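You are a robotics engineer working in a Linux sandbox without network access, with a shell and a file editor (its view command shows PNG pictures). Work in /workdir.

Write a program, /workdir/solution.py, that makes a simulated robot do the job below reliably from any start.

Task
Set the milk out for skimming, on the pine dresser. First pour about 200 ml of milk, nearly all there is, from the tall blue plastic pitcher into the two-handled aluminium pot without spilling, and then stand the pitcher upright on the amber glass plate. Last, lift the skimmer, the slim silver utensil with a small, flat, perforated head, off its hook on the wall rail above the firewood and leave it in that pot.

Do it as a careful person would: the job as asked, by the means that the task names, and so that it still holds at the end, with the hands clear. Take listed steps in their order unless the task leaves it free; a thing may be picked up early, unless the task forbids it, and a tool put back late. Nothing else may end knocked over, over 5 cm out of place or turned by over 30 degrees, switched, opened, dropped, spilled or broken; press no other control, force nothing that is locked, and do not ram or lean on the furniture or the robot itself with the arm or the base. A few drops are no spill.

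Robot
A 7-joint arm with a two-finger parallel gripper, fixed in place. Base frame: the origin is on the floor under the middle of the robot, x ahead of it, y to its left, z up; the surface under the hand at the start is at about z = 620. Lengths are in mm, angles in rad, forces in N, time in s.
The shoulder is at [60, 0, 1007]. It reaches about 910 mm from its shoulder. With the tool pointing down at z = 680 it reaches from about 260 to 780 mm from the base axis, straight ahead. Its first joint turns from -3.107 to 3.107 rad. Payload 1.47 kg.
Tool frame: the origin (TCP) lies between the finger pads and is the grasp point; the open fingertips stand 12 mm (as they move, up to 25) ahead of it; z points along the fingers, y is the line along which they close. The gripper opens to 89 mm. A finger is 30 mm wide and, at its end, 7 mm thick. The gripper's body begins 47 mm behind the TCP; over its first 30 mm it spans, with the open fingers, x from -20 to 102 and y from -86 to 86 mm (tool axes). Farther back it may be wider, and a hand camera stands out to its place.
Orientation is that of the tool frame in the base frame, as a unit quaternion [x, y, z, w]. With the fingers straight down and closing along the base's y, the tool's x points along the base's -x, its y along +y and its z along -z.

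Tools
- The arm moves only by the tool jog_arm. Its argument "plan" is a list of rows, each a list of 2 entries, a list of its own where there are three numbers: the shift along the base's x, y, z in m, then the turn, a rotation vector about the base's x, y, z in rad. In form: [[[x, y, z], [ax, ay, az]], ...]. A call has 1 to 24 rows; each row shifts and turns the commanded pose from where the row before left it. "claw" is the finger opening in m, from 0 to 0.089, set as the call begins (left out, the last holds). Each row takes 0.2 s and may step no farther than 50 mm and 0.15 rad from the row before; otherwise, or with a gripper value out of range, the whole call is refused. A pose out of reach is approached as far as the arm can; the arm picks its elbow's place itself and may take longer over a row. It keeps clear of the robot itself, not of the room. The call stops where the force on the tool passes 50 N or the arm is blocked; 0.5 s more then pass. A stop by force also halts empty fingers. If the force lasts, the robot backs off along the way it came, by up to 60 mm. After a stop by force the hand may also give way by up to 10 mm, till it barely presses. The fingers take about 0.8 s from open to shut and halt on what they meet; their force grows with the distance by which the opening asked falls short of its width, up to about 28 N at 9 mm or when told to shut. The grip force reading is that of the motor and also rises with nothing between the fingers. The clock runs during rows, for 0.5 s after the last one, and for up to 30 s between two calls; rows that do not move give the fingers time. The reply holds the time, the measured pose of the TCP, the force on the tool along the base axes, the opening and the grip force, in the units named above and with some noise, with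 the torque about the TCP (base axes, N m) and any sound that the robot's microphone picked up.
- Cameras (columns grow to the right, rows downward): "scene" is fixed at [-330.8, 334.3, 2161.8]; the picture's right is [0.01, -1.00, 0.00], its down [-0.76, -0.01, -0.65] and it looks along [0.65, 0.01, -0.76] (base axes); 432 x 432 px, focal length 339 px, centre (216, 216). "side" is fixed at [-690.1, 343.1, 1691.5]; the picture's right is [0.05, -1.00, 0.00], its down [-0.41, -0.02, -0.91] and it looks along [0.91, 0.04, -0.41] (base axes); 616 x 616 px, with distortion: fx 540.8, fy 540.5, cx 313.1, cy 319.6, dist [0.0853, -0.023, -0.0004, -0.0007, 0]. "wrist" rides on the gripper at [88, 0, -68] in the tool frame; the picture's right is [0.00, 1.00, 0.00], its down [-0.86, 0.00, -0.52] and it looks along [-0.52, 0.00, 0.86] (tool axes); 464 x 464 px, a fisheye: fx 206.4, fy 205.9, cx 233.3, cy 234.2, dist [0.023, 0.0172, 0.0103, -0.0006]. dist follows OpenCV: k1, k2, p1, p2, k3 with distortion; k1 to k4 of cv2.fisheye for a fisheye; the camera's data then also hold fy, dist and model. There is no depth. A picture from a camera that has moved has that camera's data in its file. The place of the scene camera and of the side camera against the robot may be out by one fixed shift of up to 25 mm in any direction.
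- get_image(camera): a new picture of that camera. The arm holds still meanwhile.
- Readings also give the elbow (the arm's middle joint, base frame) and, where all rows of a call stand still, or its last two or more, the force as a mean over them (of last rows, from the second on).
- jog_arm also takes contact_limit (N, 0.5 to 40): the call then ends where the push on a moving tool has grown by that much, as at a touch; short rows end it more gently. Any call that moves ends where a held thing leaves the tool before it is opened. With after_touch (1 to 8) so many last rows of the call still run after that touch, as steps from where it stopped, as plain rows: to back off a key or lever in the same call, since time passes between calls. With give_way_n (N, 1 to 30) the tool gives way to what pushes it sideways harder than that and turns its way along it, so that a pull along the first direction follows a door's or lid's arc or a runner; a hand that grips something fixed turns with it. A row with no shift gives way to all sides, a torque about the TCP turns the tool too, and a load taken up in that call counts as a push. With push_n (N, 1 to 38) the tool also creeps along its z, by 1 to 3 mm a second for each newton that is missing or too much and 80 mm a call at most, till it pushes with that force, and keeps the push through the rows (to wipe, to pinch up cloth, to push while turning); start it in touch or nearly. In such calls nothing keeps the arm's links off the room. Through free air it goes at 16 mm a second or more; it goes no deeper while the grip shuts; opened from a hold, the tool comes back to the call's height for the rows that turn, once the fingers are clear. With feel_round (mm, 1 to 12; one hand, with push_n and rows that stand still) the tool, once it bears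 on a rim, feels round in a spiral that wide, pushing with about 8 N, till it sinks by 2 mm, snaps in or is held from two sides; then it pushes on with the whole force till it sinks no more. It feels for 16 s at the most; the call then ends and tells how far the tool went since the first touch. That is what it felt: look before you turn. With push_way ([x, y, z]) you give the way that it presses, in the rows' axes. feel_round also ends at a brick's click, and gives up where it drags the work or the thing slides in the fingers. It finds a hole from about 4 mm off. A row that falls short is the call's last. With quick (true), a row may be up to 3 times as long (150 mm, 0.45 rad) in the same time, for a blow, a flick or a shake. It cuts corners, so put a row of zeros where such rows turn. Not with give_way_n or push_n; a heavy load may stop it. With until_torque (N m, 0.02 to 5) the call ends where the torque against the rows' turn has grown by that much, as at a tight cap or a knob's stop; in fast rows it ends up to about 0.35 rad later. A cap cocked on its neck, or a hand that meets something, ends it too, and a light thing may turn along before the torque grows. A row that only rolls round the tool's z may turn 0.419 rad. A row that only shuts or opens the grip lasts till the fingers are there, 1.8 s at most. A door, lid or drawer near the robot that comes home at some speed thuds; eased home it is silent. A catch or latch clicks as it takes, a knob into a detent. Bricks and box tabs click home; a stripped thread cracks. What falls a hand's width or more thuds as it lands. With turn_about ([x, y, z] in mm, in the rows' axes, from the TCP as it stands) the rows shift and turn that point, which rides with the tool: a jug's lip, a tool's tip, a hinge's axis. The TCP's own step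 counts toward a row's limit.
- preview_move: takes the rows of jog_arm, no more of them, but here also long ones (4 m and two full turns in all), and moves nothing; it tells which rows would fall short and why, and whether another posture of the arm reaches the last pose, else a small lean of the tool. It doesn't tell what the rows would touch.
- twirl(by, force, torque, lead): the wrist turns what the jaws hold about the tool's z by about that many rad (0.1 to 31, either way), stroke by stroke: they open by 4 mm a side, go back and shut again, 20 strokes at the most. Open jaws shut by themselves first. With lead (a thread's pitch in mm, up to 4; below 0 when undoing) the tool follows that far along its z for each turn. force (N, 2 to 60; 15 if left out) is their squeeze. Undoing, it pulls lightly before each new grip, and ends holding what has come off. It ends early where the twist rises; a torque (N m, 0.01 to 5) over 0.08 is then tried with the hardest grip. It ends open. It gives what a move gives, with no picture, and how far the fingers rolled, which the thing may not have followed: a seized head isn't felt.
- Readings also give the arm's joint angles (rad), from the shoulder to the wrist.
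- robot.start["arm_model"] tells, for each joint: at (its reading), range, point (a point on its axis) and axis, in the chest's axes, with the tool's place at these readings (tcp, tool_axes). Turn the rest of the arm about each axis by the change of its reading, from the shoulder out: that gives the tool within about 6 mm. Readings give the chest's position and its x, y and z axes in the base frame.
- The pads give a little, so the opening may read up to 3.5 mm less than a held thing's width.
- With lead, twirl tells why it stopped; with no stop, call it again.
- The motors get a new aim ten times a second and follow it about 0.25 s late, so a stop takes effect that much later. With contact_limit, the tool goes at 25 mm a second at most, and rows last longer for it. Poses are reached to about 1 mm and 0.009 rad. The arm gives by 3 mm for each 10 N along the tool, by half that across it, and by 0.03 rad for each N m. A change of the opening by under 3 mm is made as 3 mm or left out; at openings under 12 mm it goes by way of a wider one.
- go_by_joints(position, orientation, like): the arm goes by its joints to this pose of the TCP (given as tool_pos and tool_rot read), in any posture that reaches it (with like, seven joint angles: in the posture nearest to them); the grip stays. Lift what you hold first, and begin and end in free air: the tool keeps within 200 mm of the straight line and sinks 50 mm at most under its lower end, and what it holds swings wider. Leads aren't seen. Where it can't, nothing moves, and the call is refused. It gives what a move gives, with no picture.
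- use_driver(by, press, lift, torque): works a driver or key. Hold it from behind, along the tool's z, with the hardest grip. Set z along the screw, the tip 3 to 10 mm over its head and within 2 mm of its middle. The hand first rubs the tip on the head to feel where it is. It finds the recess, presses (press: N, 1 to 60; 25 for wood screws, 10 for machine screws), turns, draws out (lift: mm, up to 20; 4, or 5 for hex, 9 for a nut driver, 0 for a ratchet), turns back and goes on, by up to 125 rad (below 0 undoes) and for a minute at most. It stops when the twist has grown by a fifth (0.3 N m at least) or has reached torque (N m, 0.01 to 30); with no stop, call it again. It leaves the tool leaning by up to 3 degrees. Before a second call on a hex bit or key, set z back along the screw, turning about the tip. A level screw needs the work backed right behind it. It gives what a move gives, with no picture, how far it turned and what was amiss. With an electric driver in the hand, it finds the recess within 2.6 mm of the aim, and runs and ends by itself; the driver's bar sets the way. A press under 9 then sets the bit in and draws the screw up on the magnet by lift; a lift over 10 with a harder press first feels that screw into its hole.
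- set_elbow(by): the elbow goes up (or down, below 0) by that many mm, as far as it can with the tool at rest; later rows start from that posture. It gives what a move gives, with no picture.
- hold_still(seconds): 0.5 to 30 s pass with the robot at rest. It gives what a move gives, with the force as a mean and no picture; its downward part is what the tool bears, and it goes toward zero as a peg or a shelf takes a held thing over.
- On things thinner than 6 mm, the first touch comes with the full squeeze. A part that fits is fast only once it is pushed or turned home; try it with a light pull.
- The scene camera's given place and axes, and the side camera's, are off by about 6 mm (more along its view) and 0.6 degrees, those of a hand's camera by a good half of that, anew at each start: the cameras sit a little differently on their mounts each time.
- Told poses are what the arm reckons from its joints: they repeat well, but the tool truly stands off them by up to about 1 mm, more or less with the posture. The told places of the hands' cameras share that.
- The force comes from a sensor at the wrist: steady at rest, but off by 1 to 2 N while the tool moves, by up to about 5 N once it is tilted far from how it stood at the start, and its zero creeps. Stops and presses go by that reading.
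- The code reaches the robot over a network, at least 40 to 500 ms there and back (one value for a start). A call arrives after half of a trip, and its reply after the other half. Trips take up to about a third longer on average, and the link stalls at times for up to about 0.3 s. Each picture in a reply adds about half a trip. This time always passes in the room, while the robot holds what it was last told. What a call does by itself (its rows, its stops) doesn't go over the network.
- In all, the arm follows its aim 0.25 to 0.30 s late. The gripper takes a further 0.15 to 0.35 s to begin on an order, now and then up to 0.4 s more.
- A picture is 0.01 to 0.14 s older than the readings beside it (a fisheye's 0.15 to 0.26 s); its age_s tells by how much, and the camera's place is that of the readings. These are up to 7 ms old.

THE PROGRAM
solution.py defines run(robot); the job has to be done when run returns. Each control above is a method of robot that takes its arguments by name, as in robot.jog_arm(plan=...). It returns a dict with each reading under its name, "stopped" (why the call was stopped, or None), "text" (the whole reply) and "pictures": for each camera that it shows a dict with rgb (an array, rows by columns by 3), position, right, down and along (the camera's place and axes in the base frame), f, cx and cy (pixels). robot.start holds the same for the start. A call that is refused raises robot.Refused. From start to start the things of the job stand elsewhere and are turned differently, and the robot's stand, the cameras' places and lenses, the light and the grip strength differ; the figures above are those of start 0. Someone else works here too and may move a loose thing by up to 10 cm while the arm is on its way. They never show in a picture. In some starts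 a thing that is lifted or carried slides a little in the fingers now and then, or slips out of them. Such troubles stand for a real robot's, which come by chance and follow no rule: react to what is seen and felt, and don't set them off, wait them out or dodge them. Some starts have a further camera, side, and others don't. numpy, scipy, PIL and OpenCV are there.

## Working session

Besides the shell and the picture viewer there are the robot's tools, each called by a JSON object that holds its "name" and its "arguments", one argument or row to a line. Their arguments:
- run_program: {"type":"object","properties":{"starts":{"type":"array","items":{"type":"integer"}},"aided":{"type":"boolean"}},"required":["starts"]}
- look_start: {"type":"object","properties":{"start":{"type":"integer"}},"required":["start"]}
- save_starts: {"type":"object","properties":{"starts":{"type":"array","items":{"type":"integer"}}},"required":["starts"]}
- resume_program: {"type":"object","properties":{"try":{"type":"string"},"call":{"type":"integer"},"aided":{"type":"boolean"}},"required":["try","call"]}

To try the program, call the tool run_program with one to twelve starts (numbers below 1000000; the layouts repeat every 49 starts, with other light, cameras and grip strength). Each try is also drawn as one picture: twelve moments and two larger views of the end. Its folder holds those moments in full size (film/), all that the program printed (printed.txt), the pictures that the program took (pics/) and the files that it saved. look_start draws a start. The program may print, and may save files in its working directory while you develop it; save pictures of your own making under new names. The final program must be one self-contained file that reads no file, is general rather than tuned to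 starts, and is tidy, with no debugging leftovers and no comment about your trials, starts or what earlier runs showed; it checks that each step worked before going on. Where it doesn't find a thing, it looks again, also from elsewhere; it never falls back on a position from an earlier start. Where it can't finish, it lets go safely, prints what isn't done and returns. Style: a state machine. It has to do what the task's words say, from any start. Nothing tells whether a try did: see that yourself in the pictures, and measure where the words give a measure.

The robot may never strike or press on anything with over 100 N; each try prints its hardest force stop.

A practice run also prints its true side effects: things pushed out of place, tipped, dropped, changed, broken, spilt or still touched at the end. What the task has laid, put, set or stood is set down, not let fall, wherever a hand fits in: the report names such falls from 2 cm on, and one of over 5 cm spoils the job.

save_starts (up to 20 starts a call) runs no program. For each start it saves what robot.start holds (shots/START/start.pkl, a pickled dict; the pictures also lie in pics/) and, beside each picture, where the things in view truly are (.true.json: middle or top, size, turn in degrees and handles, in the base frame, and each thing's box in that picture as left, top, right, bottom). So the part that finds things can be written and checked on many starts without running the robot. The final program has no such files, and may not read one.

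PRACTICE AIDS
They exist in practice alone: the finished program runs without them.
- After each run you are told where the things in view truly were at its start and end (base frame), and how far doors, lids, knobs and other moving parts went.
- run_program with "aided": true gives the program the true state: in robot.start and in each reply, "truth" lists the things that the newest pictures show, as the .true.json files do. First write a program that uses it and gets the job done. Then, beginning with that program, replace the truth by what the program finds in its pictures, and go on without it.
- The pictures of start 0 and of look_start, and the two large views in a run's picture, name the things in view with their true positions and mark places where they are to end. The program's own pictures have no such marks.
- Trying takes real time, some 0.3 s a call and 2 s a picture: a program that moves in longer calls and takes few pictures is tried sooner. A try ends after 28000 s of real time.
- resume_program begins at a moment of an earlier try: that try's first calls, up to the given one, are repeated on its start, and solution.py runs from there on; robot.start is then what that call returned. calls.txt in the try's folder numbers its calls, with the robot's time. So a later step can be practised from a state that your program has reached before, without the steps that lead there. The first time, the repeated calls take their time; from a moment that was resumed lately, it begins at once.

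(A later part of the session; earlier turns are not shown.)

View /workdir/v/end.png

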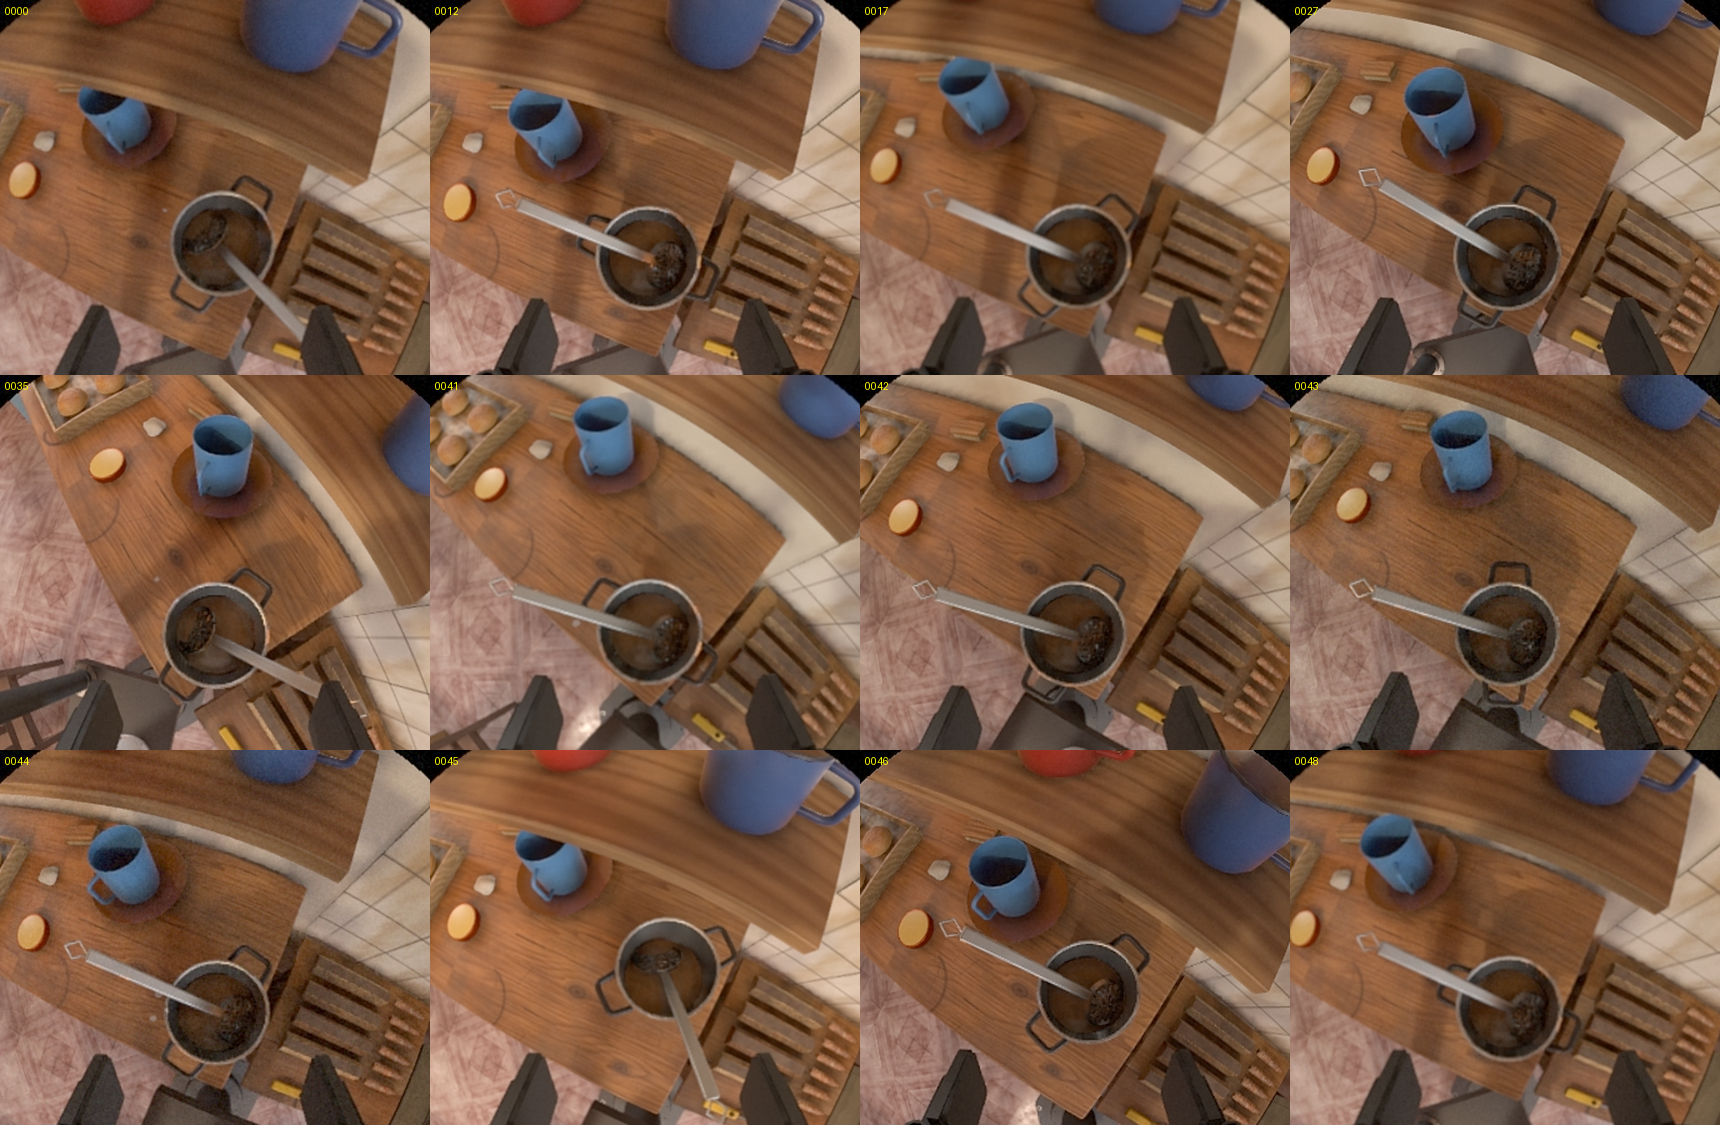

